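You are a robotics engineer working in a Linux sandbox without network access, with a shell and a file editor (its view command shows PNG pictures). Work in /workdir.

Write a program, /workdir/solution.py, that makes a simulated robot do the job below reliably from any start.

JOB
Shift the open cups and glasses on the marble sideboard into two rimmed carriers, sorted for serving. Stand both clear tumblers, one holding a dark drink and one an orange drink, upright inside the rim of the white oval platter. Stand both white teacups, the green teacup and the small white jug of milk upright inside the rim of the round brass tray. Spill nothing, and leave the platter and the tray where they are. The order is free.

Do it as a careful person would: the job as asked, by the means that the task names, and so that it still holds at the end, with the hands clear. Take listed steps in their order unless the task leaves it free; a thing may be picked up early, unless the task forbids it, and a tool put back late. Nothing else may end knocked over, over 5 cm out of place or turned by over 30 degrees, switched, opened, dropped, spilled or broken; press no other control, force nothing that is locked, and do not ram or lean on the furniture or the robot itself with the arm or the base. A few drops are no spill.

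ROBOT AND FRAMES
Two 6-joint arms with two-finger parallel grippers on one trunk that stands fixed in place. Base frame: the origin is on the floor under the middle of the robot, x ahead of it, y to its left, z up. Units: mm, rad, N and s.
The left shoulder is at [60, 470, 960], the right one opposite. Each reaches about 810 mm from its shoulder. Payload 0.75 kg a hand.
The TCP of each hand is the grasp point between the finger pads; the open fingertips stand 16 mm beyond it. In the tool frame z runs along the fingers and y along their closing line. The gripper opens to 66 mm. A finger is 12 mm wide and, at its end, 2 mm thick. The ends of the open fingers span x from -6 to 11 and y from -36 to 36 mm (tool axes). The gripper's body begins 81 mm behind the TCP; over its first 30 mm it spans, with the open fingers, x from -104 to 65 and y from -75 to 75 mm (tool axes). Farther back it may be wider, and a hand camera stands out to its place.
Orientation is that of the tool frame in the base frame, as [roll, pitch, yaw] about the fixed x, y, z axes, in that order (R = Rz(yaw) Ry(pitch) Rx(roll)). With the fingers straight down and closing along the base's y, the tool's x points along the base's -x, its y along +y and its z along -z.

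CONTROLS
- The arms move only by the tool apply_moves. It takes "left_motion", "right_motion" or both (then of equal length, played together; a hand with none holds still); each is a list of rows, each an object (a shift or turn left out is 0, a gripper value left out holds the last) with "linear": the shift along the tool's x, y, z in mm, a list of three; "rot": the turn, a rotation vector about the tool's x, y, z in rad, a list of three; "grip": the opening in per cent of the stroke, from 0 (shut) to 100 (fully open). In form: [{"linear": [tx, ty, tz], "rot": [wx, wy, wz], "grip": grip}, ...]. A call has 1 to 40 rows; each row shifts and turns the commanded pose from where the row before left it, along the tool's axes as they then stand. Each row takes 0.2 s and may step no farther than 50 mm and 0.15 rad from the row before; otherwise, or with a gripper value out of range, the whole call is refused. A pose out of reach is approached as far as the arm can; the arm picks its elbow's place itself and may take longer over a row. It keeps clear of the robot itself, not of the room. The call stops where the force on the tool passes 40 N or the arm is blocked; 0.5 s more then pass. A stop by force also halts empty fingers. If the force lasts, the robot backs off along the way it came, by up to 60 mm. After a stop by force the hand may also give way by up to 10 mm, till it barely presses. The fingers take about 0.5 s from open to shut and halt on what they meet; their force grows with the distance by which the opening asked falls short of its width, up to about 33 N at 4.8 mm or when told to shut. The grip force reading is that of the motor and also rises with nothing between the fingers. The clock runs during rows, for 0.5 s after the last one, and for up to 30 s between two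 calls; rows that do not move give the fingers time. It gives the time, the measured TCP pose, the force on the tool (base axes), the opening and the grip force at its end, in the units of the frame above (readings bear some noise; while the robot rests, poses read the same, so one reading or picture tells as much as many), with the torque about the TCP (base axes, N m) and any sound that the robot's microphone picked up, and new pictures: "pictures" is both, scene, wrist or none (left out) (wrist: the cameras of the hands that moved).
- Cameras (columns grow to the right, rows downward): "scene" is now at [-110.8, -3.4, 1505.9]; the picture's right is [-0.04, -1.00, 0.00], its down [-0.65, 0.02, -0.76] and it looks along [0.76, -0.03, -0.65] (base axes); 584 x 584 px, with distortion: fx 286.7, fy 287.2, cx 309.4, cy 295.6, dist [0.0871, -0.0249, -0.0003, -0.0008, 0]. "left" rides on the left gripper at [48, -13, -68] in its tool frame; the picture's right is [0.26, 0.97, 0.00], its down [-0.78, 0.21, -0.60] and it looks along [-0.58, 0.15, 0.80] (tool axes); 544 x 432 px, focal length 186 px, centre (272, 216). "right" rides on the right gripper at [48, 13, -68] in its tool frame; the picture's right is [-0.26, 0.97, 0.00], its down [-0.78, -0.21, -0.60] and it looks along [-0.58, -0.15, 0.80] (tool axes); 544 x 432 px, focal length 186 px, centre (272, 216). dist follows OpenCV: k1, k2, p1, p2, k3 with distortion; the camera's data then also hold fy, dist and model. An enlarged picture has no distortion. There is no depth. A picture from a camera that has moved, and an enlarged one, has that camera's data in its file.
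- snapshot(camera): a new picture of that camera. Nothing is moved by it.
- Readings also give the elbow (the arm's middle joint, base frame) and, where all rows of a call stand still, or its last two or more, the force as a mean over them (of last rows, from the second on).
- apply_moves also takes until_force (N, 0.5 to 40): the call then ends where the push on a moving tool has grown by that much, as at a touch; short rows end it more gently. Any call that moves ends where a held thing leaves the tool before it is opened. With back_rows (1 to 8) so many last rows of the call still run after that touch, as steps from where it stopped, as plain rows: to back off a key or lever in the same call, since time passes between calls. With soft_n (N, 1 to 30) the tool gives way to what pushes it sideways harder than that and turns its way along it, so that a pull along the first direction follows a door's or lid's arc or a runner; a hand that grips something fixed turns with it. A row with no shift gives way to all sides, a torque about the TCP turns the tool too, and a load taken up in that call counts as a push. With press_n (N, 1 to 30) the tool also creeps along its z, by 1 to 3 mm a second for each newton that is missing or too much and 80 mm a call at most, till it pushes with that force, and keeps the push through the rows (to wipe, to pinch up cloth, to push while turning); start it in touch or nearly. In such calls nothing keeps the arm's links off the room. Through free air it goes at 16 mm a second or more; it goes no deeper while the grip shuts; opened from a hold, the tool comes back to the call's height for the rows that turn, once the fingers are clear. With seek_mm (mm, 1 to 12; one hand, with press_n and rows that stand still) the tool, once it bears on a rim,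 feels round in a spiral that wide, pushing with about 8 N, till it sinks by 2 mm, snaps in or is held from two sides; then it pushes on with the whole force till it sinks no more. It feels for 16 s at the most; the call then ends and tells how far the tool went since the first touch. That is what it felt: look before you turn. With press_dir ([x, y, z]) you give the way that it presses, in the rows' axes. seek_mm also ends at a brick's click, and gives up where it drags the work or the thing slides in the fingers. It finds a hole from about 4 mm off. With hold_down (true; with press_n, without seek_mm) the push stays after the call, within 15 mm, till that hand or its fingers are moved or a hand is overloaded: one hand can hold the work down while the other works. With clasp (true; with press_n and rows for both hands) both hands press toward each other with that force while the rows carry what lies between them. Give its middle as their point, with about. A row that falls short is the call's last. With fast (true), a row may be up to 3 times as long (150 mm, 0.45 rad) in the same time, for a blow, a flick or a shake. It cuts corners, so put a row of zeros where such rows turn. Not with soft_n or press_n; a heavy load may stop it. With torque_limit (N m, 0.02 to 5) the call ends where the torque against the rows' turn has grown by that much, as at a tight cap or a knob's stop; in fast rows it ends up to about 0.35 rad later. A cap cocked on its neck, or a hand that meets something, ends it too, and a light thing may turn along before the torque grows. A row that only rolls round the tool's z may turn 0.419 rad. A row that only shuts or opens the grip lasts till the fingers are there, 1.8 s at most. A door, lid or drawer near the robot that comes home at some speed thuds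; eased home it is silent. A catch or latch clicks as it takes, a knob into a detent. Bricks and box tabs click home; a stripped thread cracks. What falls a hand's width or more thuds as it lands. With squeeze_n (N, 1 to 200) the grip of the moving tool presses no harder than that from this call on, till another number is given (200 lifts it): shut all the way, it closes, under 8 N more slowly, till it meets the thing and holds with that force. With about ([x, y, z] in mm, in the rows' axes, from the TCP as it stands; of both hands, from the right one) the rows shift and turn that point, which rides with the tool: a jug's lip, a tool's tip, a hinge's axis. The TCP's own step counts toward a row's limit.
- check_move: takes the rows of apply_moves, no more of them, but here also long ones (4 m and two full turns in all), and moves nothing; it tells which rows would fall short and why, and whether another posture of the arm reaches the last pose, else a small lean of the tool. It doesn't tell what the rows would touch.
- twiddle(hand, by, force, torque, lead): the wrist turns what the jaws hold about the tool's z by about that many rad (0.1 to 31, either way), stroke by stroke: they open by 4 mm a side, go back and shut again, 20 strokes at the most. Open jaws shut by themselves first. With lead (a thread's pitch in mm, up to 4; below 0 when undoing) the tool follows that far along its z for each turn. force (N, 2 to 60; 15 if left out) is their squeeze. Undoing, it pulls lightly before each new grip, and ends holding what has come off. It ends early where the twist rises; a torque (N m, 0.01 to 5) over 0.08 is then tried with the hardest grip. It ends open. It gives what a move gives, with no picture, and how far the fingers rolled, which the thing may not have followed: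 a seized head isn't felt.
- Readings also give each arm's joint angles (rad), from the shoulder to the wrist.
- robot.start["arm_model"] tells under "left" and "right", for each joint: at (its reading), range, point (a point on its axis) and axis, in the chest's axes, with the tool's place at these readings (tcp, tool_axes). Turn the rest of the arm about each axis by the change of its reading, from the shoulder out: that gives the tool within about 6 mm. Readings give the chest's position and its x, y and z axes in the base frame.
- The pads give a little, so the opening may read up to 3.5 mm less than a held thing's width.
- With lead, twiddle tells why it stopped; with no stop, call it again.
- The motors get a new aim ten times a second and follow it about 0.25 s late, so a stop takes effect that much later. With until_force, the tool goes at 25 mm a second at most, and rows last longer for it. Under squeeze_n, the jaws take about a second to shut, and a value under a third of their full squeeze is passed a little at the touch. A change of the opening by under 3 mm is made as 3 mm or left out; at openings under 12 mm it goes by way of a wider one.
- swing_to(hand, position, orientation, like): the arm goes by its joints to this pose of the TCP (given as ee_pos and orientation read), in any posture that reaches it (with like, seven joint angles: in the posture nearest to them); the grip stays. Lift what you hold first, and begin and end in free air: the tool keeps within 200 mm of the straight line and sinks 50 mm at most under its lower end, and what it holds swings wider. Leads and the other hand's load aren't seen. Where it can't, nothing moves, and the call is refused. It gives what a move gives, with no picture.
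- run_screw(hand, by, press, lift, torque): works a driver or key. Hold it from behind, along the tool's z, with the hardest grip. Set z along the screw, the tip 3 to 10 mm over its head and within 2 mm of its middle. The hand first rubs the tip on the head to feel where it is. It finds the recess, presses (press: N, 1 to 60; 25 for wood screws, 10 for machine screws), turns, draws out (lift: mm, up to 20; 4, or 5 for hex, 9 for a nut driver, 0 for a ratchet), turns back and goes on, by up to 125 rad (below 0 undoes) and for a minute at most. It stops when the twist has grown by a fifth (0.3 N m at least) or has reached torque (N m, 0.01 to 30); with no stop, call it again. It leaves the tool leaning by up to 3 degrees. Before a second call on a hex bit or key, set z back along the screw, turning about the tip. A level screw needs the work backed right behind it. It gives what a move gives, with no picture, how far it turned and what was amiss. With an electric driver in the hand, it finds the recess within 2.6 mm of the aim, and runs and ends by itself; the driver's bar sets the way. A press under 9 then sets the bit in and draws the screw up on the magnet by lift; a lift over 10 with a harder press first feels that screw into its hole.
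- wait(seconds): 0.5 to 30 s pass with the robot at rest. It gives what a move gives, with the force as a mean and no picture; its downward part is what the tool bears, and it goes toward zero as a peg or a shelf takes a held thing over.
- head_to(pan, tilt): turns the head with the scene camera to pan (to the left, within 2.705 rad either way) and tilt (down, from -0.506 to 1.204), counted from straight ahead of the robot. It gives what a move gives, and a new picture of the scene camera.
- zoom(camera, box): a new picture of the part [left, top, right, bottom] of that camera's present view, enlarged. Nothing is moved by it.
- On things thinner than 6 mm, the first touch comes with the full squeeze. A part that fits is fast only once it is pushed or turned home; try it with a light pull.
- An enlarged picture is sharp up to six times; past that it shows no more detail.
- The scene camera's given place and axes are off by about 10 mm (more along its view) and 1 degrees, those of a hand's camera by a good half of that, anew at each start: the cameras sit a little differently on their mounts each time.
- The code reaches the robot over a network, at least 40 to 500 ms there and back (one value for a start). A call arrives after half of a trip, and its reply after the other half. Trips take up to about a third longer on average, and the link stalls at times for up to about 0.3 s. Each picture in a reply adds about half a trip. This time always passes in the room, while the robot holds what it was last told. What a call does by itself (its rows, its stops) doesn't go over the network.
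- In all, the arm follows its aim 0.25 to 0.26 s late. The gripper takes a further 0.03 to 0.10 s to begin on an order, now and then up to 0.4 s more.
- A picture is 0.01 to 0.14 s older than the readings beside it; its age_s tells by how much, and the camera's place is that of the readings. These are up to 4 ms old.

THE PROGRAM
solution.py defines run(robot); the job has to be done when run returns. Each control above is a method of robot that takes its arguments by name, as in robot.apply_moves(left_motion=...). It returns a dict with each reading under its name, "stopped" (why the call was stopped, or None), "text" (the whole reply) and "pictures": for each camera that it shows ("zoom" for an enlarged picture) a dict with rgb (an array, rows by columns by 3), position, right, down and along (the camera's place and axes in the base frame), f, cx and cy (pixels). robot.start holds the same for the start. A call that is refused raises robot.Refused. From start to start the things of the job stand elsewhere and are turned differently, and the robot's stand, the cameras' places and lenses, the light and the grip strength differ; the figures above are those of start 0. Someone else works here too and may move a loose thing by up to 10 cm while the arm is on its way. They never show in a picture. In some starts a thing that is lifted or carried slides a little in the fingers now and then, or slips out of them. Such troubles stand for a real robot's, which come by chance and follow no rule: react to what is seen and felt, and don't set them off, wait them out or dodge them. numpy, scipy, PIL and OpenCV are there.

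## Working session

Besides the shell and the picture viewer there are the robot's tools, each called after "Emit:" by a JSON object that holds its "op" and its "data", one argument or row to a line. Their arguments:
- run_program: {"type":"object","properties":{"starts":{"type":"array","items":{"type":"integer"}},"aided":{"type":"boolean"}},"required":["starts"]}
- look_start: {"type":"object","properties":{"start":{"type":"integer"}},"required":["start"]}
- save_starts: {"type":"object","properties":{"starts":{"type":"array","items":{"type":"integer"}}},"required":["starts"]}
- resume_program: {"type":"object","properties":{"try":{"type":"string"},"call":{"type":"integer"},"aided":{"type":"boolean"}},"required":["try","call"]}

Start 0 reads:
clock: 0.0
left_ee_pos: [273.9, 96.6, 1142.8]
left_orientation: [3.129, -0.005, -3.142]
left_force: [-0.4, -0.9, -0.2]
left_torque: [-0.01, 0.01, 0.0]
left_opening: 66.0
left_gripper_force: 0.2
left_joint angles: [1.051, 0.349, 0.0, 0.808, 0.0, 1.998, 1.049]
left_elbow: [138.9, 332.9, 1222.1]
right_ee_pos: [249.6, -660.2, 1137.0]
right_orientation: [3.12, -0.021, 3.141]
right_force: [0.9, 0.5, 0.4]
right_torque: [-0.01, -0.01, 0.01]
right_opening: 66.0
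right_gripper_force: 0.0
right_joint angles: [-0.785, -0.251, 0.0, 1.583, 0.0, 1.84, -0.785]
right_elbow: [48.0, -457.9, 1264.8]
chest position: [-0.1, -0.1, 959.9]
chest axes: [[1.0, -0.0002, 0.0], [0.0002, 1.0, 0.0], [0.0, 0.0, 1.0]]
head pan, tilt: [-0.037, 0.705]
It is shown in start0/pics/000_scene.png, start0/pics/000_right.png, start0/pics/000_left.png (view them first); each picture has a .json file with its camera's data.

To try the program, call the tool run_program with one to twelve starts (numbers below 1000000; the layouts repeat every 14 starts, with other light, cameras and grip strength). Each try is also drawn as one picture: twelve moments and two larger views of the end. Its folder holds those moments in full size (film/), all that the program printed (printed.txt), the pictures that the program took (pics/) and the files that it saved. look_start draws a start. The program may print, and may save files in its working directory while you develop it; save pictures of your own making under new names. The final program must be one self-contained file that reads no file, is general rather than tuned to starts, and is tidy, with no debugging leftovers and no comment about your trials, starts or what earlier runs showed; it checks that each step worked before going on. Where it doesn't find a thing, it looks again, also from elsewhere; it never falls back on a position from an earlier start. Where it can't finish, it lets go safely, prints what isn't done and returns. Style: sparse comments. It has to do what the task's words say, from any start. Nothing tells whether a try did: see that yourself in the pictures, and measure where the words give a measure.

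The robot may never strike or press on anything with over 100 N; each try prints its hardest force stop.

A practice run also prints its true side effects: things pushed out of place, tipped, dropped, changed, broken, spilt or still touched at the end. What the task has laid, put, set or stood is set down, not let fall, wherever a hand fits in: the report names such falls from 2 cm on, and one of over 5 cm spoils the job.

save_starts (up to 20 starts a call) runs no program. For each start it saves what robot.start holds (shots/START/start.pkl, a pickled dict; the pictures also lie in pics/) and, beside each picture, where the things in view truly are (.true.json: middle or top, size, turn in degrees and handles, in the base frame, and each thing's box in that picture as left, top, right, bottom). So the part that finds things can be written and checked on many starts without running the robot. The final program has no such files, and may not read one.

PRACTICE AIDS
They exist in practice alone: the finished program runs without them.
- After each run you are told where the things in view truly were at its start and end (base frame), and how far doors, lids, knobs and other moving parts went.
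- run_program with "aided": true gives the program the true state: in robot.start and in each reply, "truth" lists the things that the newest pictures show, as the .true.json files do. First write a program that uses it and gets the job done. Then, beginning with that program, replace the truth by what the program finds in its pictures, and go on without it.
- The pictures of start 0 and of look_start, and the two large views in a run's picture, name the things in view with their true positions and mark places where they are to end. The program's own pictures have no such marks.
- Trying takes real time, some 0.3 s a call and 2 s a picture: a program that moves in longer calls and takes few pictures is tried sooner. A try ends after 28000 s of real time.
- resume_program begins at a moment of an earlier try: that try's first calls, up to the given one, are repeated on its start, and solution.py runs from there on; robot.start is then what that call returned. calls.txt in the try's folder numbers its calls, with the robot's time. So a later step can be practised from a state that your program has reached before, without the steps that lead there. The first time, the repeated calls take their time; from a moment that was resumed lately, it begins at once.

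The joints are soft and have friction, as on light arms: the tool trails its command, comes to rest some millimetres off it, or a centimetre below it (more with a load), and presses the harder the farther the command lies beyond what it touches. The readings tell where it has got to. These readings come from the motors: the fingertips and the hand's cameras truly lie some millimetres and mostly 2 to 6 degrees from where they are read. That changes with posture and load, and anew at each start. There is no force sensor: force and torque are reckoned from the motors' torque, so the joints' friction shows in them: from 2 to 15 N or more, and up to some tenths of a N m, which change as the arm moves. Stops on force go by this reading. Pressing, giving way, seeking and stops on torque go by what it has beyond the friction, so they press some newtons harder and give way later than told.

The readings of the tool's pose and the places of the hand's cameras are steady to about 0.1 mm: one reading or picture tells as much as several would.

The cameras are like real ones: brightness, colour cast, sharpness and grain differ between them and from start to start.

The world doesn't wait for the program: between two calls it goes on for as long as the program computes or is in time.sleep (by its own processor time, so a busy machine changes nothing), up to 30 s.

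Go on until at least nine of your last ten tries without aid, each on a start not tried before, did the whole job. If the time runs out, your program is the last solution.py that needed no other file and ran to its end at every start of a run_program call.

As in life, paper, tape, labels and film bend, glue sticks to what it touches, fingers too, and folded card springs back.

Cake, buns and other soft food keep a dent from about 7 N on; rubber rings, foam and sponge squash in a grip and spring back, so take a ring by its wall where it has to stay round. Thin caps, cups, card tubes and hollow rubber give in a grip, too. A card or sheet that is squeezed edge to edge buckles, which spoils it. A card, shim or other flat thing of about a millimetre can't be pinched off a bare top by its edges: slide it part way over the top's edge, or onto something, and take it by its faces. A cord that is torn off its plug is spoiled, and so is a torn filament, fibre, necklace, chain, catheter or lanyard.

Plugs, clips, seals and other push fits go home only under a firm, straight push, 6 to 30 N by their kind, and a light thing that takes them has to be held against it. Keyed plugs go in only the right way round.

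```bash
cd /workdir; ls -laR . | head -50; cat start0/pics/*.json; nproc; free -g; python3 -c "import cv2, scipy, numpy; print(cv2.__version__, scipy.__version__, numpy.__version__)"; pip list 2>/dev/null
```

```text
.:
total 16
drwxr-xr-x  4 agent agent 4096 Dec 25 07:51 .
drwxr-xr-x 22 root  root  4096 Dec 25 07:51 ..
drwxr-xr-x  2 agent agent 4096 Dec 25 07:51 pics
drwxr-xr-x  3 agent agent 4096 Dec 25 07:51 start0

./pics:
total 8
drwxr-xr-x 2 agent agent 4096 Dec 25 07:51 .
drwxr-xr-x 4 agent agent 4096 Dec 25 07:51 ..

./start0:
total 12
drwxr-xr-x 3 agent agent 4096 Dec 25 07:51 .
drwxr-xr-x 4 agent agent 4096 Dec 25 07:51 ..
drwxr-xr-x 2 agent agent 4096 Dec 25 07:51 pics

./start0/pics:
total 1164
drwxr-xr-x 2 agent agent   4096 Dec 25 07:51 .
drwxr-xr-x 3 agent agent   4096 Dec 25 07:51 ..
-rw-r--r-- 1 agent agent    194 Jan  1  1970 000_left.json
-rw-r--r-- 1 agent agent 358783 Jan  1  1970 000_left.png
-rw-r--r-- 1 agent agent    197 Jan  1  1970 000_right.json
-rw-r--r-- 1 agent agent 317374 Jan  1  1970 000_right.png
-rw-r--r-- 1 agent agent    277 Jan  1  1970 000_scene.json
-rw-r--r-- 1 agent agent 488359 Jan  1  1970 000_scene.png
{"position": [226.1, 82.7, 1210.1], "right": [-0.2544, 0.967, 0.0113], "down": [0.7789, 0.1979, 0.5952], "along": [0.5733, 0.1603, -0.8035], "f": 186.4, "cx": 272.0, "cy": 216.0, "age_s": 0.044}{"position": [203.3, -648.6, 1205.8], "right": [0.2575, 0.9662, 0.0136], "down": [0.7869, -0.2179, 0.5773], "along": [0.5607, -0.1379, -0.8165], "f": 186.4, "cx": 272.0, "cy": 216.0, "age_s": 0.04}{"position": [-110.8, -3.4, 1505.9], "right": [-0.0363, -0.9993, 0.0], "down": [-0.6481, 0.0235, -0.7612], "along": [0.7607, -0.0276, -0.6485], "f": 286.7, "cx": 309.4, "cy": 295.6, "fy": 287.2, "dist": [0.0871, -0.0249, -0.0003, -0.0008, 0],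 "model": "radial", "age_s": 0.054}2
               total        used        free      shared  buff/cache   available
Mem:               3           0           3           0           0           3
Swap:              0           0           0
4.12.0 1.16.1 2.3.5
```

View /workdir/start0/pics/000_scene.png

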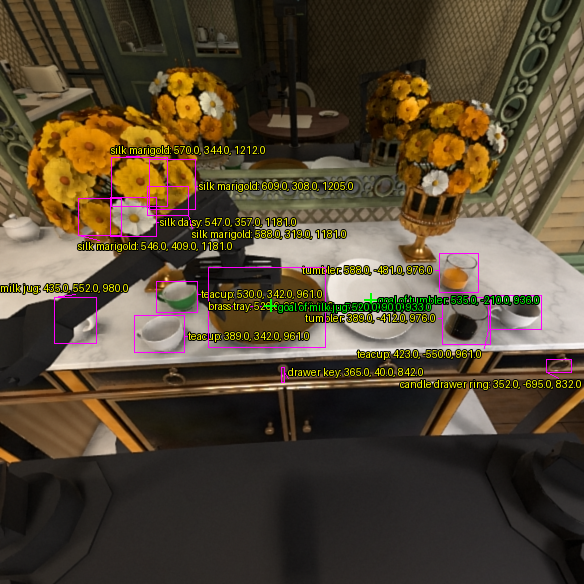

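View /workdir/start0/pics/000_right.png

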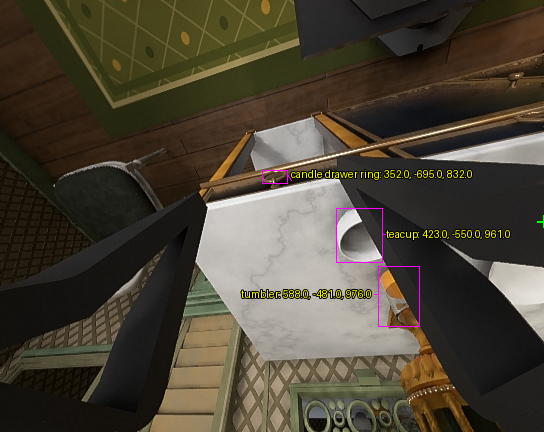

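View /workdir/start0/pics/000_left.png

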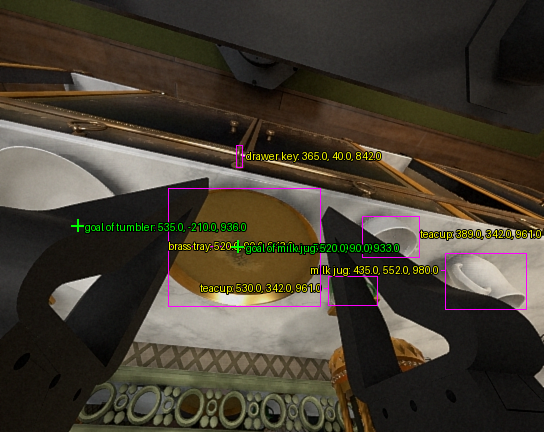

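Emit:
{"op": "save_starts", "data": {
  "starts": [0,1,2,3,4,5,6,7,8,9,10,11,12,13]
}}

```text
shots/0: start.pkl, pics/000_scene.true.json, pics/000_right.true.json, pics/000_left.true.json
shots/1: start.pkl, pics/000_scene.true.json, pics/000_right.true.json, pics/000_left.true.json
shots/2: start.pkl, pics/000_scene.true.json, pics/000_right.true.json, pics/000_left.true.json
shots/3: start.pkl, pics/000_scene.true.json, pics/000_right.true.json, pics/000_left.true.json
shots/4: start.pkl, pics/000_scene.true.json, pics/000_right.true.json, pics/000_left.true.json
shots/5: start.pkl, pics/000_scene.true.json, pics/000_right.true.json, pics/000_left.true.json
shots/6: start.pkl, pics/000_scene.true.json, pics/000_right.true.json, pics/000_left.true.json
shots/7: start.pkl, pics/000_scene.true.json, pics/000_right.true.json, pics/000_left.true.json
shots/8: start.pkl, pics/000_scene.true.json, pics/000_right.true.json, pics/000_left.true.json
shots/9: start.pkl, pics/000_scene.true.json, pics/000_right.true.json, pics/000_left.true.json
shots/10: start.pkl, pics/000_scene.true.json, pics/000_right.true.json, pics/000_left.true.json
shots/11: start.pkl, pics/000_scene.true.json, pics/000_right.true.json, pics/000_left.true.json
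shots/12: start.pkl, pics/000_scene.true.json, pics/000_right.true.json, pics/000_left.true.json
shots/13: start.pkl, pics/000_scene.true.json, pics/000_right.true.json, pics/000_left.true.json
```

```bash
cd /workdir; ls shots/0 shots/0/pics; cat shots/0/pics/000_scene.true.json; echo; python3 -c "
import pickle
d=pickle.load(open('shots/0/start.pkl','rb'))
for k,v in d.items():
    if k=='pictures':
        for c,p in v.items(): print(c,{a:(b if a!='rgb' else b.shape) for a,b in p.items()})
    else: print(k,repr(v))
"
```

```text
shots/0:
pics
start.pkl

shots/0/pics:
000_left.json
000_left.png
000_left.true.json
000_right.json
000_right.png
000_right.true.json
000_scene.json
000_scene.png
000_scene.true.json
{"time_s": 0.0, "things": [{"name": "tumbler", "centre": [588.0, -481.0, 976.0], "size": [80.0, 78.0, 92.0], "yaw": 116.0, "tilt": 0, "foot_top_z": [930.0, 1022.0], "box": [439, 253, 478, 292]}, {"name": "platter", "top": [535.0, -210.0, 936.0], "size": [191.0, 132.0], "yaw": 0.0}, {"name": "tumbler", "centre": [389.0, -412.0, 976.0], "size": [80.0, 78.0, 92.0], "yaw": -61.0, "tilt": 0, "foot_top_z": [930.0, 1022.0], "box": [442, 297, 490, 344]}, {"name": "teacup", "centre": [423.0, -550.0, 961.0], "size": [112.0, 86.0, 62.0], "yaw": 83.0, "tilt": 0, "foot_top_z": [930.0, 992.0], "handles": [[430.0, -498.0, 970.0]], "box": [488, 295, 541, 329]}, {"name": "brass tray", "top": [520.0, 90.0, 933.0], "size": [228.0, 228.0], "yaw": -90.0}, {"name": "teacup", "centre": [389.0, 342.0, 961.0], "size": [112.0, 86.0, 62.0], "yaw": 88.0, "tilt": 0, "foot_top_z": [930.0, 992.0], "handles": [[391.0, 394.0, 970.0]], "box": [134, 315, 184, 352]}, {"name": "teacup", "centre": [530.0, 342.0, 961.0], "size": [112.0, 86.0, 62.0], "yaw": 90.0, "tilt": 0, "foot_top_z": [930.0, 992.0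], "handles": [[530.0, 394.0, 970.0]], "box": [156, 281, 197, 312]}, {"name": "milk jug", "centre": [435.0, 552.0, 980.0], "size": [115.0, 75.0, 100.0], "yaw": -101.0, "tilt": 0, "foot_top_z": [930.0, 1030.0], "handles": [[424.0, 500.0, 994.0]], "box": [54, 297, 96, 343]}, {"name": "drawer key", "centre": [365.0, 40.0, 842.0], "handles": [[334.0, 50.0, 842.0]], "moves": "turns", "axis": [-1.0, 0.0, 0.0], "pivot": [365.0, 50.0, 842.0], "now": -0.0, "shut_open": [0.0, 90.0], "box": [281, 367, 284, 382]}, {"name": "brass tray", "centre": [520.0, 90.0, 943.0], "size": [330.0, 330.0, 25.0], "yaw": -90.0, "tilt": 0, "foot_top_z": [930.0, 955.0], "box": [208, 267, 325, 347]}, {"name": "candle drawer ring", "centre": [352.0, -695.0, 832.0], "moves": "turns", "axis": [0.0, 1.0, 0.0], "pivot": [352.0, -695.0, 857.0], "now": 0.0, "shut_open": [0.0, 120.0], "box": [546, 359, 571, 372]}, {"name": "silk daisy", "centre": [547.0, 357.0, 1181.0], "size": [70.0, 124.0, 135.0], "yaw": -90.0, "tilt": 1, "foot_top_z": [1112.0, 1250.0], "box": [110, 197, 156, 236]}, {"name": "silk marigold", "centre": [588.0, 319.0, 1181.0], "size": [110.0, 79.0, 135.0], "yaw": -90.0, "tilt": 1, "foot_top_z": [1112.0, 1250.0], "box": [147, 186, 188, 215]}, {"name": "silk marigold", "centre": [570.0, 344.0, 1212.0], "size": [94.0, 113.0, 197.0], "yaw": -90.0, "tilt": 1, "foot_top_z": [1112.0, 1312.0], "box": [111, 157, 167, 206]}, {"name": "silk marigold", "centre": [609.0, 308.0, 1205.0], "size": [130.0, 72.0, 183.0], "yaw": -90.0, "tilt": 1, "foot_top_z": [1112.0, 1298.0], "box": [149, 159, 195, 209]}, {"name": "silk marigold", "centre": [546.0, 409.0, 1181.0], "size": [56.0, 124.0, 134.0], "yaw": -90.0, "tilt": 1, "foot_top_z": [1113.0, 1249.0], "box": [78, 198, 121, 235]}]}
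stopped None
text 'clock: 0.0\nleft_ee_pos: [273.9, 96.6, 1142.8]\nleft_orientation: [3.129, -0.005, -3.142]\nleft_force: [-0.4, -0.9, -0.2]\nleft_torque: [-0.01, 0.01, 0.0]\nleft_opening: 66.0\nleft_gripper_force: 0.2\nleft_joint angles: [1.051, 0.349, 0.0, 0.808, 0.0, 1.998, 1.049]\nleft_elbow: [138.9, 332.9, 1222.1]\nright_ee_pos: [249.6, -660.2, 1137.0]\nright_orientation: [3.12, -0.021, 3.141]\nright_force: [0.9, 0.5, 0.4]\nright_torque: [-0.01, -0.01, 0.01]\nright_opening: 66.0\nright_gripper_force: 0.0\nright_joint angles: [-0.785, -0.251, 0.0, 1.583, 0.0, 1.84, -0.785]\nright_elbow: [48.0, -457.9, 1264.8]\nchest position: [-0.1, -0.1, 959.9]\nchest axes: [[1.0, -0.0002, 0.0], [0.0002, 1.0, 0.0], [0.0, 0.0, 1.0]]\nhead pan, tilt: [-0.037, 0.705]'
clock 0.0
left_ee_pos [273.9, 96.6, 1142.8]
left_orientation [3.129, -0.005, -3.142]
left_force [-0.4, -0.9, -0.2]
left_torque [-0.01, 0.01, 0.0]
left_opening 66.0
left_gripper_force 0.2
left_joint angles [1.051, 0.349, 0.0, 0.808, 0.0, 1.998, 1.049]
left_elbow [138.9, 332.9, 1222.1]
right_ee_pos [249.6, -660.2, 1137.0]
right_orientation [3.12, -0.021, 3.141]
right_force [0.9, 0.5, 0.4]
right_torque [-0.01, -0.01, 0.01]
right_opening 66.0
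right_gripper_force 0.0
right_joint angles [-0.785, -0.251, 0.0, 1.583, 0.0, 1.84, -0.785]
right_elbow [48.0, -457.9, 1264.8]
chest position [-0.1, -0.1, 959.9]
chest axes [[1.0, -0.0002, 0.0], [0.0002, 1.0, 0.0], [0.0, 0.0, 1.0]]
head pan, tilt [-0.037, 0.705]
scene {'position': array([-110.8,   -3.4, 1505.9]), 'right': array([-0.0363, -0.9993,  0.    ]), 'down': array([-0.6481,  0.0235, -0.7612]), 'along': array([ 0.7607, -0.0276, -0.6485]), 'f': 286.7, 'cx': 309.4, 'cy': 295.6, 'fy': 287.2, 'dist': array([ 0.0871, -0.0249, -0.0003, -0.0008,  0.    ]), 'model': 'radial', 'age_s': 0.054, 'rgb': (584, 584, 3)}
right {'position': array([ 203.3, -648.6, 1205.8]), 'right': array([0.2575, 0.9662, 0.0136]), 'down': array([ 0.7869, -0.2179,  0.5773]), 'along': array([ 0.5607, -0.1379, -0.8165]), 'f': 186.4, 'cx': 272.0, 'cy': 216.0, 'age_s': 0.04, 'rgb': (432, 544, 3)}
left {'position': array([ 226.1,   82.7, 1210.1]), 'right': array([-0.2544,  0.967 ,  0.0113]), 'down': array([0.7789, 0.1979, 0.5952]), 'along': array([ 0.5733,  0.1603, -0.8035]), 'f': 186.4, 'cx': 272.0, 'cy': 216.0, 'age_s': 0.044, 'rgb': (432, 544, 3)}
arm_model {'left': {'at': [1.05086, 0.34837, 0.0, 0.80809, -0.0007, 1.99823, 1.04947], 'range': [[-3.05433, 3.05433], [-1.81514, 1.22173], [0.0, 0.0], [0.03491, 3.10669], [-3.05433, 3.05433], [-1.8326, 2.19911], [-3.05433, 3.05433]], 'point': [[60.0, 470.0, -48.0], [60.0, 470.0, 0.0], [60.0, 470.0, 0.0], [138.7, 332.6, 261.7], [229.6, 173.7, 342.2], [275.1, 94.2, 382.5], [274.5, 95.4, 277.7]], 'axis': [[0.0, 0.0, -1.0], [0.8679, 0.4968, 0.0], [0.0, 0.0, 0.0], [0.8679, 0.4968, 0.0], [-0.4547, 0.7944, -0.4026], [0.8677, 0.497, 0.0006], [0.0059, -0.0116, 0.9999]], 'slides': [False, False, False, False, False, False, False], 'tcp': [274.0, 96.6, 182.7], 'tool_axes':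 [[-1.0, 0.0003, 0.0051], [0.0003, 0.9999, 0.0116], [-0.0051, 0.0116, -0.9999]]}, 'right': {'at': [-0.78557, -0.25168, 0.0, 1.58249, -0.0007, 1.83975, -0.7861], 'range': [[-3.05433, 3.05433], [-1.81514, 1.22173], [0.0, 0.0], [0.03491, 3.10669], [-3.05433, 3.05433], [-1.8326, 2.19911], [-3.05433, 3.05433]], 'point': [[60.0, -470.0, -48.1], [60.0, -470.0, 0.0], [60.0, -470.0, 0.0], [48.0, -458.0, 305.4], [185.3, -595.3, 352.9], [254.0, -664.0, 376.7], [251.8, -661.9, 272.0]], 'axis': [[0.0, 0.0, 1.0], [0.7072, 0.707, 0.0], [0.0, 0.0, 0.0], [0.7072, 0.707, 0.0], [0.6868, -0.6869, 0.2377], [0.7073, 0.7069, -0.0006], [-0.021, 0.0201, -0.9996]], 'slides': [False, False, False, False, False, False, False], 'tcp': [249.9, -660.0, 177.0], 'tool_axes': [[-0.9998, 0.0002, 0.0202], [0.0006, 0.9998, 0.0201], [-0.0202, 0.0201, -0.9996]]}}
```

```bash
cd /workdir; cat > show_layouts.py <<'E'
import json,pickle,glob,sys
for s in range(14):
    th={}
    for c in ['scene','left','right']:
        for t in json.load(open(f'shots/{s}/pics/000_{c}.true.json'))['things']:
            if 'silk' in t['name'] or 'drawer' in t['name']: continue
            th[(t['name'],tuple(t.get('centre',t.get('top'))))]=t
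    d=pickle.load(open(f'shots/{s}/start.pkl','rb'))
    print('---',s,d['left_ee_pos'],d['right_ee_pos'],d['head pan, tilt'],d['chest position'],d['pictures']['scene']['position'],d['pictures']['scene']['f'])
    for k,t in sorted(th.items()):
        print('   ',k,t.get('size'),t.get('yaw'),t.get('handles'))
E
python3 show_layouts.py
python3 -c "
from PIL import Image
for k in range(2):
    W=Image.new('RGB',(584*3,584*3))
    for i in range(9):
        s=k*9+i
        if s<14: W.paste(Image.open(f'shots/{s}/pics/000_scene.png'),(584*(i%3),584*(i//3)))
    W.save(f'/tmp/m{k}.png')
"
```

```text
--- 0 [273.9, 96.6, 1142.8] [249.6, -660.2, 1137.0] [-0.037, 0.705] [-0.1, -0.1, 959.9] [-110.8   -3.4 1505.9] 286.7
    ('brass tray', (520.0, 90.0, 933.0)) [228.0, 228.0] -90.0 None
    ('brass tray', (520.0, 90.0, 943.0)) [330.0, 330.0, 25.0] -90.0 None
    ('milk jug', (435.0, 552.0, 980.0)) [115.0, 75.0, 100.0] -101.0 [[424.0, 500.0, 994.0]]
    ('platter', (535.0, -210.0, 936.0)) [191.0, 132.0] 0.0 None
    ('teacup', (389.0, 342.0, 961.0)) [112.0, 86.0, 62.0] 88.0 [[391.0, 394.0, 970.0]]
    ('teacup', (423.0, -550.0, 961.0)) [112.0, 86.0, 62.0] 83.0 [[430.0, -498.0, 970.0]]
    ('teacup', (530.0, 342.0, 961.0)) [112.0, 86.0, 62.0] 90.0 [[530.0, 394.0, 970.0]]
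    ('tumbler', (389.0, -412.0, 976.0)) [80.0, 78.0, 92.0] -61.0 None
    ('tumbler', (588.0, -481.0, 976.0)) [80.0, 78.0, 92.0] 116.0 None
--- 1 [264.2, 120.8, 1143.5] [273.3, -97.4, 1143.3] [0.019, 0.63] [0.0, -0.2, 959.8] [-107.4    1.9 1513.2] 231.3
    ('brass tray', (470.0, 140.0, 933.0)) [228.0, 228.0] -90.0 None
    ('brass tray', (470.0, 140.0, 943.0)) [330.0, 330.0, 25.0] -90.0 None
    ('milk jug', (382.0, 603.0, 980.0)) [115.0, 75.0, 100.0] 131.0 [[347.0, 643.0, 994.0]]
    ('platter', (485.0, -160.0, 936.0)) [191.0, 132.0] 0.0 None
    ('serving platter', (485.0, -160.0, 944.0)) [360.0, 246.0, 28.0] 0.0 None
    ('teacup', (336.0, 404.0, 961.0)) [112.0, 86.0, 62.0] -103.0 [[325.0, 353.0, 970.0]]
    ('teacup', (469.0, -510.0, 961.0)) [112.0, 86.0, 62.0] 54.0 [[500.0, -468.0, 970.0]]
    ('teacup', (480.0, 392.0, 961.0)) [112.0, 86.0, 62.0] 90.0 [[480.0, 444.0, 970.0]]
    ('tumbler', (343.0, -428.0, 976.0)) [80.0, 78.0, 92.0] 170.0 None
    ('tumbler', (482.0, -372.0, 976.0)) [80.0, 78.0, 92.0] 179.0 None
--- 2 [291.6, 201.7, 1143.6] [281.6, -623.2, 1135.8] [0.098, 0.562] [-0.0, -0.0, 960.1] [-105.2   10.1 1520.2] 280.1
    ('brass tray', (520.0, 190.0, 933.0)) [228.0, 228.0] -90.0 None
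    ('brass tray', (520.0, 190.0, 943.0)) [330.0, 330.0, 25.0] -90.0 None
    ('milk jug', (429.0, 651.0, 980.0)) [115.0, 75.0, 100.0] -16.0 [[481.0, 636.0, 994.0]]
    ('platter', (535.0, -110.0, 936.0)) [191.0, 132.0] 0.0 None
    ('teacup', (399.0, 458.0, 961.0)) [112.0, 86.0, 62.0] -134.0 [[362.0, 421.0, 970.0]]
    ('teacup', (530.0, 442.0, 961.0)) [112.0, 86.0, 62.0] 90.0 [[530.0, 494.0, 970.0]]
    ('teacup', (541.0, -496.0, 961.0)) [112.0, 86.0, 62.0] -180.0 [[489.0, -496.0, 970.0]]
    ('tumbler', (457.0, -359.0, 976.0)) [80.0, 78.0, 92.0] -122.0 None
    ('tumbler', (570.0, -397.0, 976.0)) [80.0, 78.0, 92.0] 86.0 None
--- 3 [305.1, 181.4, 1144.2] [268.7, -640.1, 1137.7] [-0.045, 0.682] [0.1, -0.1, 959.9] [-109.8   -4.4 1508.1] 231.9
    ('brass tray', (520.0, 140.0, 933.0)) [228.0, 228.0] -90.0 None
    ('brass tray', (520.0, 140.0, 943.0)) [330.0, 330.0, 25.0] -90.0 None
    ('milk jug', (501.0, 656.0, 980.0)) [115.0, 75.0, 100.0] 46.0 [[538.0, 694.0, 994.0]]
    ('platter', (535.0, -160.0, 936.0)) [191.0, 132.0] 0.0 None
    ('teacup', (397.0, -566.0, 961.0)) [112.0, 86.0, 62.0] -143.0 [[356.0, -598.0, 970.0]]
    ('teacup', (403.0, 421.0, 961.0)) [112.0, 86.0, 62.0] 55.0 [[433.0, 464.0, 970.0]]
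    ('teacup', (530.0, 392.0, 961.0)) [112.0, 86.0, 62.0] 90.0 [[530.0, 444.0, 970.0]]
    ('tumbler', (447.0, -347.0, 976.0)) [80.0, 78.0, 92.0] -172.0 None
    ('tumbler', (590.0, -451.0, 976.0)) [80.0, 78.0, 92.0] 153.0 None
--- 4 [288.9, 206.0, 1143.7] [300.5, -470.5, 1158.3] [0.089, 0.798] [-0.1, 0.1, 959.9] [-116.     8.1 1497.3] 269.0
    ('brass tray', (520.0, 190.0, 933.0)) [228.0, 228.0] -90.0 None
    ('brass tray', (520.0, 190.0, 943.0)) [330.0, 330.0, 25.0] -90.0 None
    ('milk jug', (464.0, 651.0, 980.0)) [115.0, 75.0, 100.0] -172.0 [[411.0, 644.0, 994.0]]
    ('platter', (535.0, -110.0, 936.0)) [191.0, 132.0] 0.0 None
    ('teacup', (379.0, 436.0, 961.0)) [112.0, 86.0, 62.0] -89.0 [[380.0, 384.0, 970.0]]
    ('teacup', (394.0, -406.0, 961.0)) [112.0, 86.0, 62.0] -95.0 [[389.0, -458.0, 970.0]]
    ('teacup', (530.0, 442.0, 961.0)) [112.0, 86.0, 62.0] 90.0 [[530.0, 494.0, 970.0]]
    ('tumbler', (410.0, -290.0, 976.0)) [80.0, 78.0, 92.0] -90.0 None
    ('tumbler', (555.0, -324.0, 976.0)) [80.0, 78.0, 92.0] 42.0 None
--- 5 [279.6, 78.4, 1142.7] [251.5, -659.9, 1136.5] [0.079, 0.93] [-0.0, 0.1, 960.0] [-124.4    6.5 1485.8] 239.3
    ('brass tray', (520.0, 90.0, 933.0)) [228.0, 228.0] -90.0 None
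    ('brass tray', (520.0, 90.0, 943.0)) [330.0, 330.0, 25.0] -90.0 None
    ('milk jug', (389.0, 567.0, 980.0)) [115.0, 75.0, 100.0] 65.0 [[411.0, 616.0, 994.0]]
    ('platter', (535.0, -210.0, 936.0)) [191.0, 132.0] 0.0 None
    ('teacup', (385.0, 357.0, 961.0)) [112.0, 86.0, 62.0] 104.0 [[372.0, 407.0, 970.0]]
    ('teacup', (530.0, 342.0, 961.0)) [112.0, 86.0, 62.0] 90.0 [[530.0, 394.0, 970.0]]
    ('teacup', (547.0, -619.0, 961.0)) [112.0, 86.0, 62.0] -51.0 [[580.0, -660.0, 970.0]]
    ('tumbler', (410.0, -390.0, 976.0)) [80.0, 78.0, 92.0] -90.0 None
    ('tumbler', (519.0, -414.0, 976.0)) [80.0, 78.0, 92.0] 161.0 None
--- 6 [269.2, 106.9, 1143.5] [245.4, -665.0, 1136.6] [-0.019, 0.597] [0.1, -0.0, 960.0] [-106.    -1.9 1516.7] 254.5
    ('brass tray', (520.0, 90.0, 933.0)) [228.0, 228.0] -90.0 None
    ('brass tray', (520.0, 90.0, 943.0)) [330.0, 330.0, 25.0] -90.0 None
    ('milk jug', (453.0, 531.0, 980.0)) [115.0, 75.0, 100.0] 90.0 [[452.0, 584.0, 994.0]]
    ('platter', (535.0, -210.0, 936.0)) [191.0, 132.0] 0.0 None
    ('teacup', (396.0, -633.0, 961.0)) [112.0, 86.0, 62.0] 30.0 [[442.0, -607.0, 970.0]]
    ('teacup', (398.0, 332.0, 961.0)) [112.0, 86.0, 62.0] 29.0 [[444.0, 357.0, 970.0]]
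    ('teacup', (530.0, 342.0, 961.0)) [112.0, 86.0, 62.0] 90.0 [[530.0, 394.0, 970.0]]
    ('tumbler', (382.0, -408.0, 976.0)) [80.0, 78.0, 92.0] 175.0 None
    ('tumbler', (566.0, -489.0, 976.0)) [80.0, 78.0, 92.0] 89.0 None
--- 7 [296.3, 194.7, 1143.6] [279.2, -78.4, 1142.9] [0.0, 0.871] [-0.1, 0.0, 960.0] [-120.2    0.  1490.7] 275.8
    ('brass tray', (438.0, 196.0, 933.0)) [228.0, 228.0] -179.0 None
    ('brass tray', (438.0, 196.0, 943.0)) [330.0, 330.0, 25.0] -179.0 None
    ('milk jug', (342.0, 607.0, 980.0)) [115.0, 75.0, 100.0] -118.0 [[317.0, 560.0, 994.0]]
    ('platter', (435.0, -110.0, 936.0)) [191.0, 132.0] 0.0 None
    ('serving platter', (435.0, -110.0, 944.0)) [360.0, 246.0, 28.0] 0.0 None
    ('teacup', (310.0, -526.0, 961.0)) [112.0, 86.0, 62.0] -110.0 [[292.0, -575.0, 970.0]]
    ('teacup', (310.0, 442.0, 961.0)) [112.0, 86.0, 62.0] 90.0 [[310.0, 494.0, 970.0]]
    ('teacup', (430.0, 442.0, 961.0)) [112.0, 86.0, 62.0] 90.0 [[430.0, 494.0, 970.0]]
    ('tumbler', (298.0, -334.0, 976.0)) [80.0, 78.0, 92.0] -56.0 None
    ('tumbler', (512.0, -317.0, 976.0)) [80.0, 78.0, 92.0] 104.0 None
--- 8 [300.4, 187.5, 1144.2] [285.2, -617.2, 1136.7] [0.019, 0.934] [0.1, -0.1, 960.1] [-124.4    1.6 1485.4] 285.9
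    ('brass tray', (520.0, 190.0, 933.0)) [228.0, 228.0] -90.0 None
    ('brass tray', (520.0, 190.0, 943.0)) [330.0, 330.0, 25.0] -90.0 None
    ('milk jug', (529.0, 707.0, 980.0)) [115.0, 75.0, 100.0] 4.0 [[582.0, 711.0, 994.0]]
    ('platter', (535.0, -110.0, 936.0)) [191.0, 132.0] 0.0 None
    ('teacup', (410.0, 442.0, 961.0)) [112.0, 86.0, 62.0] 90.0 [[410.0, 494.0, 970.0]]
    ('teacup', (467.0, -498.0, 961.0)) [112.0, 86.0, 62.0] 38.0 [[508.0, -465.0, 970.0]]
    ('teacup', (530.0, 442.0, 961.0)) [112.0, 86.0, 62.0] 90.0 [[530.0, 494.0, 970.0]]
    ('tumbler', (385.0, -336.0, 976.0)) [80.0, 78.0, 92.0] -88.0 None
    ('tumbler', (516.0, -344.0, 976.0)) [80.0, 78.0, 92.0] 93.0 None
--- 9 [266.3, 116.7, 1143.1] [269.0, -108.3, 1142.6] [0.093, 0.63] [0.0, 0.1, 960.2] [-107.8    9.2 1513.2] 275.4
    ('brass tray', (470.0, 140.0, 933.0)) [228.0, 228.0] -90.0 None
    ('brass tray', (470.0, 140.0, 943.0)) [330.0, 330.0, 25.0] -90.0 None
    ('milk jug', (353.0, 616.0, 980.0)) [115.0, 75.0, 100.0] 95.0 [[349.0, 669.0, 994.0]]
    ('platter', (485.0, -160.0, 936.0)) [191.0, 132.0] 0.0 None
    ('serving platter', (485.0, -160.0, 944.0)) [360.0, 246.0, 28.0] 0.0 None
    ('teacup', (349.0, 397.0, 961.0)) [112.0, 86.0, 62.0] -145.0 [[306.0, 367.0, 970.0]]
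    ('teacup', (480.0, 392.0, 961.0)) [112.0, 86.0, 62.0] 90.0 [[480.0, 444.0, 970.0]]
    ('teacup', (511.0, -552.0, 961.0)) [112.0, 86.0, 62.0] -84.0 [[517.0, -604.0, 970.0]]
    ('tumbler', (358.0, -350.0, 976.0)) [80.0, 78.0, 92.0] -156.0 None
    ('tumbler', (534.0, -350.0, 976.0)) [80.0, 78.0, 92.0] 98.0 None
--- 10 [261.3, 126.3, 1169.0] [266.6, -642.4, 1156.0] [0.01, 0.747] [0.0, 0.0, 960.1] [-1.1290e+02  1.0000e+00  1.5019e+03] 231.2
    ('brass tray', (520.0, 140.0, 933.0)) [228.0, 228.0] -90.0 None
    ('brass tray', (520.0, 140.0, 943.0)) [330.0, 330.0, 25.0] -90.0 None
    ('milk jug', (488.0, 622.0, 980.0)) [115.0, 75.0, 100.0] 79.0 [[498.0, 674.0, 994.0]]
    ('platter', (535.0, -160.0, 936.0)) [191.0, 132.0] 0.0 None
    ('teacup', (410.0, 392.0, 961.0)) [112.0, 86.0, 62.0] 90.0 [[410.0, 444.0, 970.0]]
    ('teacup', (463.0, -557.0, 961.0)) [112.0, 86.0, 62.0] -86.0 [[466.0, -609.0, 970.0]]
    ('teacup', (530.0, 392.0, 961.0)) [112.0, 86.0, 62.0] 90.0 [[530.0, 444.0, 970.0]]
    ('tumbler', (395.0, -346.0, 976.0)) [80.0, 78.0, 92.0] 100.0 None
    ('tumbler', (614.0, -449.0, 976.0)) [80.0, 78.0, 92.0] 66.0 None
--- 11 [304.3, 181.7, 1143.8] [267.5, -641.5, 1138.1] [0.021, 0.745] [-0.0, -0.0, 960.2] [-112.8    1.8 1502.2] 233.1
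    ('brass tray', (520.0, 140.0, 933.0)) [228.0, 228.0] -90.0 None
    ('brass tray', (520.0, 140.0, 943.0)) [330.0, 330.0, 25.0] -90.0 None
    ('milk jug', (435.0, 583.0, 980.0)) [115.0, 75.0, 100.0] 154.0 [[387.0, 606.0, 994.0]]
    ('platter', (535.0, -160.0, 936.0)) [191.0, 132.0] 0.0 None
    ('teacup', (396.0, 387.0, 961.0)) [112.0, 86.0, 62.0] -109.0 [[379.0, 337.0, 970.0]]
    ('teacup', (522.0, -522.0, 961.0)) [112.0, 86.0, 62.0] 84.0 [[528.0, -470.0, 970.0]]
    ('teacup', (530.0, 392.0, 961.0)) [112.0, 86.0, 62.0] 90.0 [[530.0, 444.0, 970.0]]
    ('tumbler', (424.0, -364.0, 976.0)) [80.0, 78.0, 92.0] 34.0 None
    ('tumbler', (566.0, -396.0, 976.0)) [80.0, 78.0, 92.0] 2.0 None
--- 12 [272.3, 99.6, 1143.1] [265.9, -116.6, 1142.9] [0.056, 0.84] [0.1, -0.1, 959.8] [-118.3    5.  1493.4] 240.9
    ('brass tray', (420.0, 90.0, 933.0)) [228.0, 228.0] -90.0 None
    ('brass tray', (420.0, 90.0, 943.0)) [330.0, 330.0, 25.0] -90.0 None
    ('milk jug', (304.0, 576.0, 980.0)) [115.0, 75.0, 100.0] 100.0 [[294.0, 628.0, 994.0]]
    ('platter', (435.0, -210.0, 936.0)) [191.0, 132.0] 0.0 None
    ('serving platter', (435.0, -210.0, 944.0)) [360.0, 246.0, 28.0] 0.0 None
    ('teacup', (302.0, 349.0, 961.0)) [112.0, 86.0, 62.0] 149.0 [[257.0, 376.0, 970.0]]
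    ('teacup', (404.0, -588.0, 961.0)) [112.0, 86.0, 62.0] -149.0 [[359.0, -615.0, 970.0]]
    ('teacup', (430.0, 342.0, 961.0)) [112.0, 86.0, 62.0] 90.0 [[430.0, 394.0, 970.0]]
    ('tumbler', (336.0, -440.0, 976.0)) [80.0, 78.0, 92.0] 143.0 None
    ('tumbler', (449.0, -464.0, 976.0)) [80.0, 78.0, 92.0] -84.0 None
--- 13 [269.6, 107.4, 1143.1] [269.6, -639.0, 1134.6] [-0.026, 0.686] [-0.1, 0.1, 960.1] [-109.9   -2.5 1507.7] 295.4
    ('brass tray', (470.0, 140.0, 933.0)) [228.0, 228.0] -90.0 None
    ('brass tray', (470.0, 140.0, 943.0)) [330.0, 330.0, 25.0] -90.0 None
    ('milk jug', (347.0, 598.0, 980.0)) [115.0, 75.0, 100.0] 93.0 [[344.0, 651.0, 994.0]]
    ('platter', (485.0, -160.0, 936.0)) [191.0, 132.0] 0.0 None
    ('teacup', (355.0, -539.0, 961.0)) [112.0, 86.0, 62.0] 20.0 [[404.0, -521.0, 970.0]]
    ('teacup', (357.0, 466.0, 961.0)) [112.0, 86.0, 62.0] 91.0 [[356.0, 518.0, 970.0]]
    ('teacup', (480.0, 392.0, 961.0)) [112.0, 86.0, 62.0] 90.0 [[480.0, 444.0, 970.0]]
    ('tumbler', (328.0, -352.0, 976.0)) [80.0, 78.0, 92.0] 76.0 None
    ('tumbler', (526.0, -481.0, 976.0)) [80.0, 78.0, 92.0] -56.0 None
```

View /tmp/m0.png

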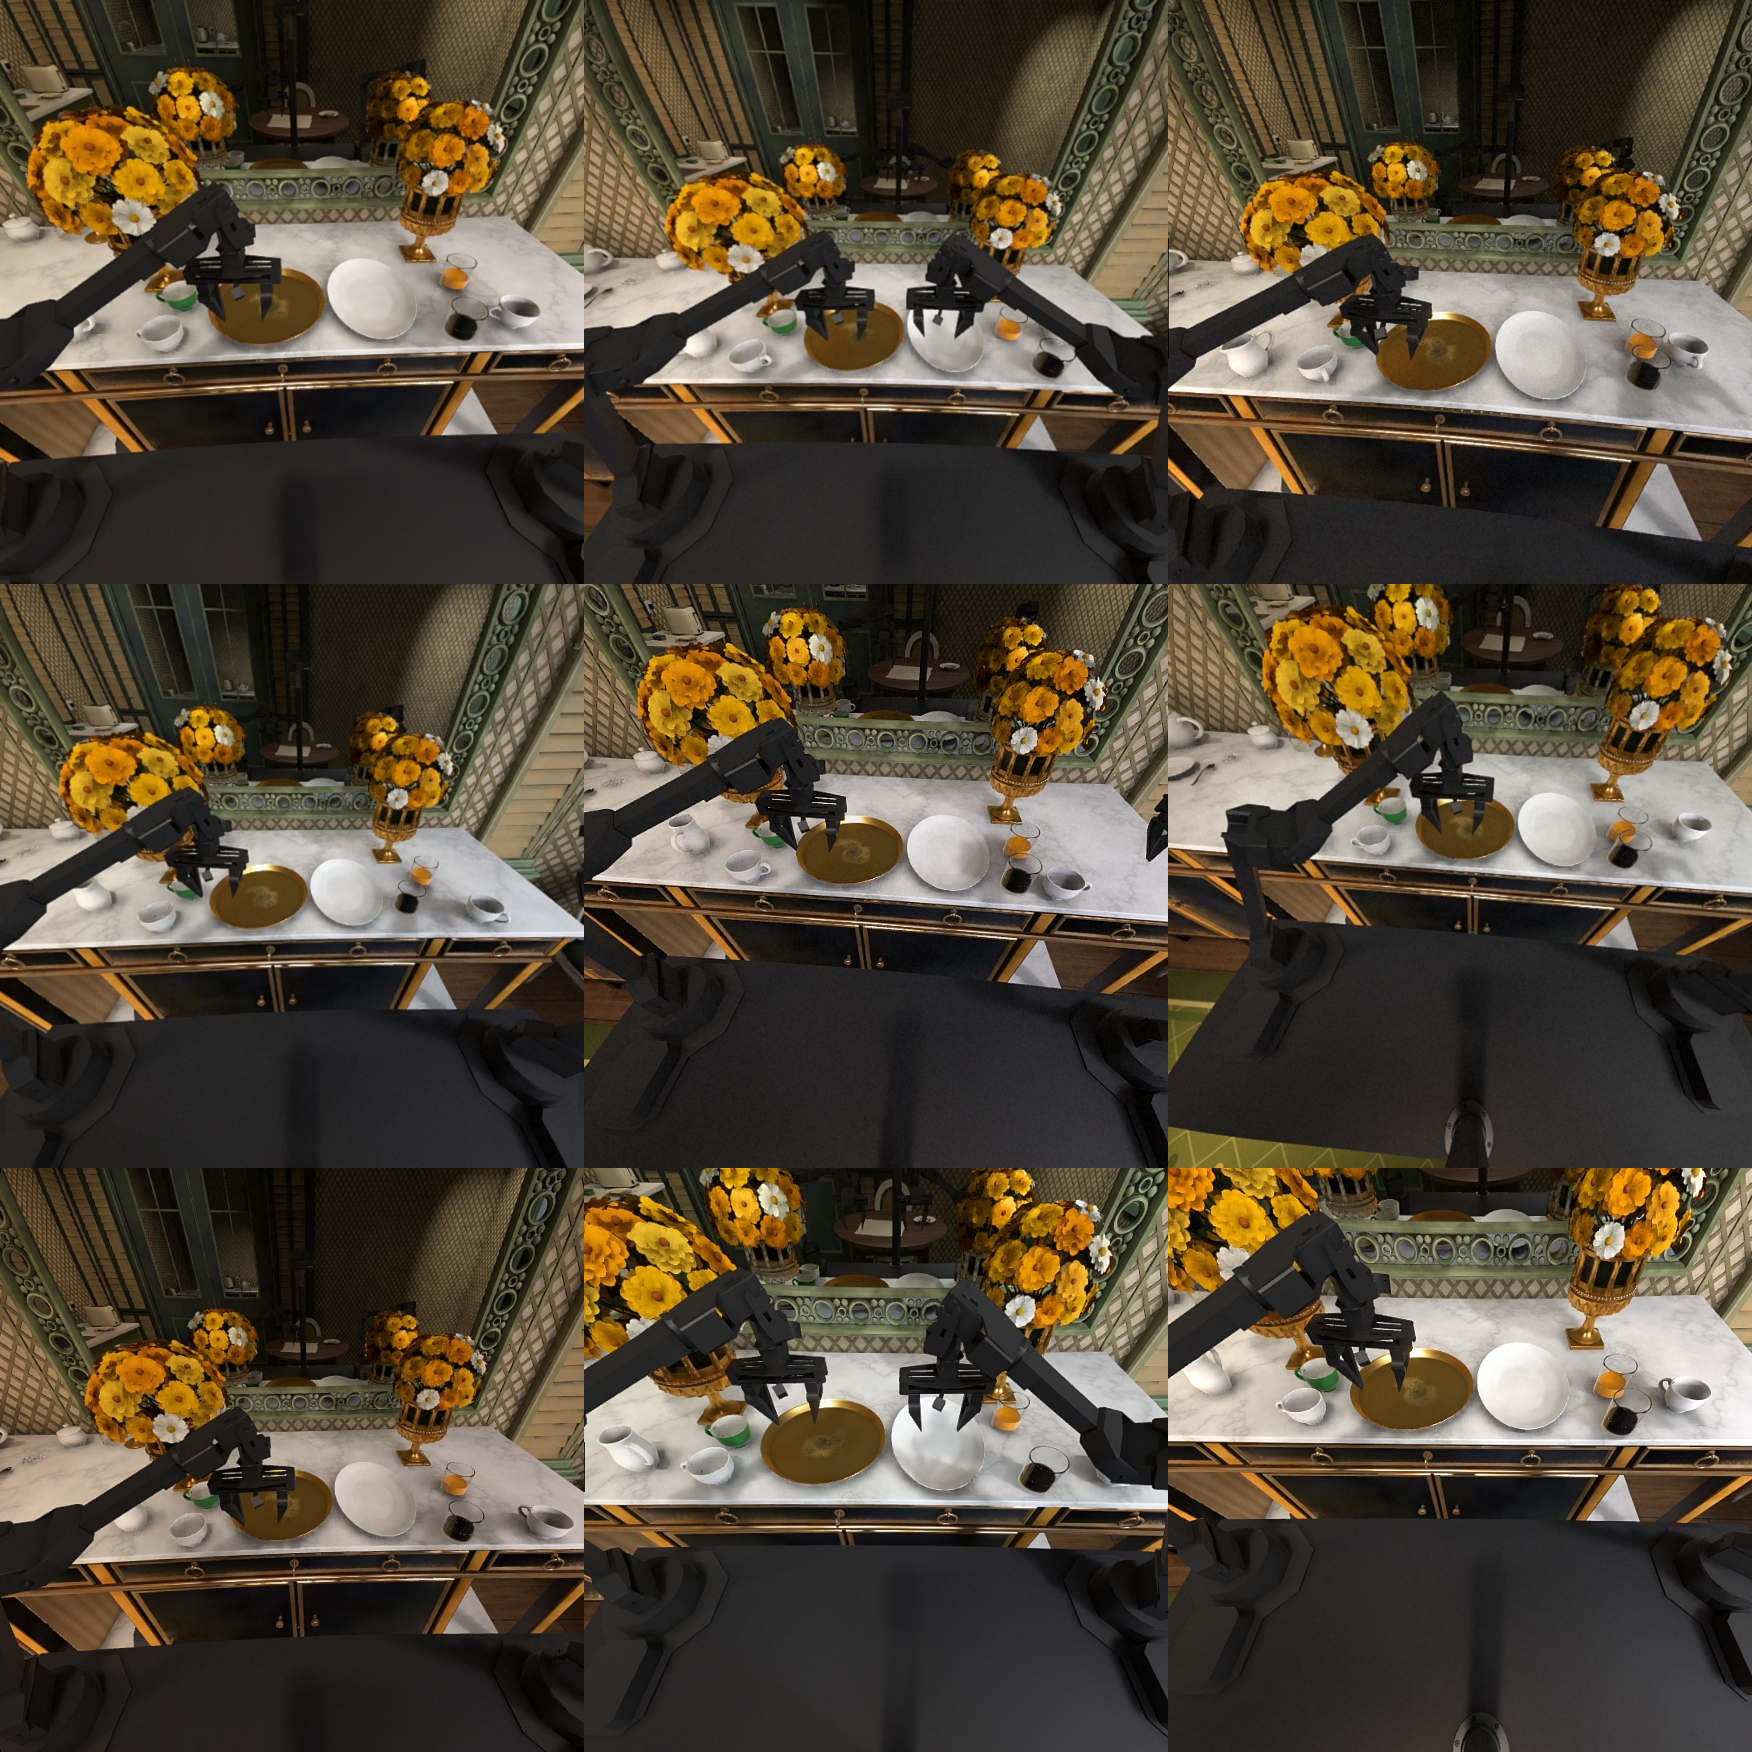

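```bash
cd /workdir; cat > solution.py <<'E'
import numpy as np, json
def run(robot):
    th=robot.start.get('truth')
    print(th)
    r=robot.head_to(pan=0.0,tilt=0.7)
    print(r['text'])
    r=robot.swing_to(hand='left',position=[200,760,1150],orientation=[3.14159,0,3.14159])
    print(r['text'])
    r=robot.snapshot(camera='scene')
    print(r['text'], r.keys())
    for b in ([20,270,120,370],[110,265,210,365],[420,240,520,340],[450,270,550,370],[190,230,330,370],[310,230,450,370],[10,90,240,320]):
        r=robot.zoom(camera='scene',box=b)
        print(r['text'],{k:(v if k!='rgb' else v.shape) for k,v in r['pictures']['zoom'].items()})
    r=robot.zoom(camera='left',box=[0,0,544,432])
    print(r['text'],{k:(v if k!='rgb' else v.shape) for k,v in r['pictures']['zoom'].items()})
    r=robot.check_move(left_motion=[{'linear':[0,0,100]}])
    print(r)
E
```

```text
(no output)
```

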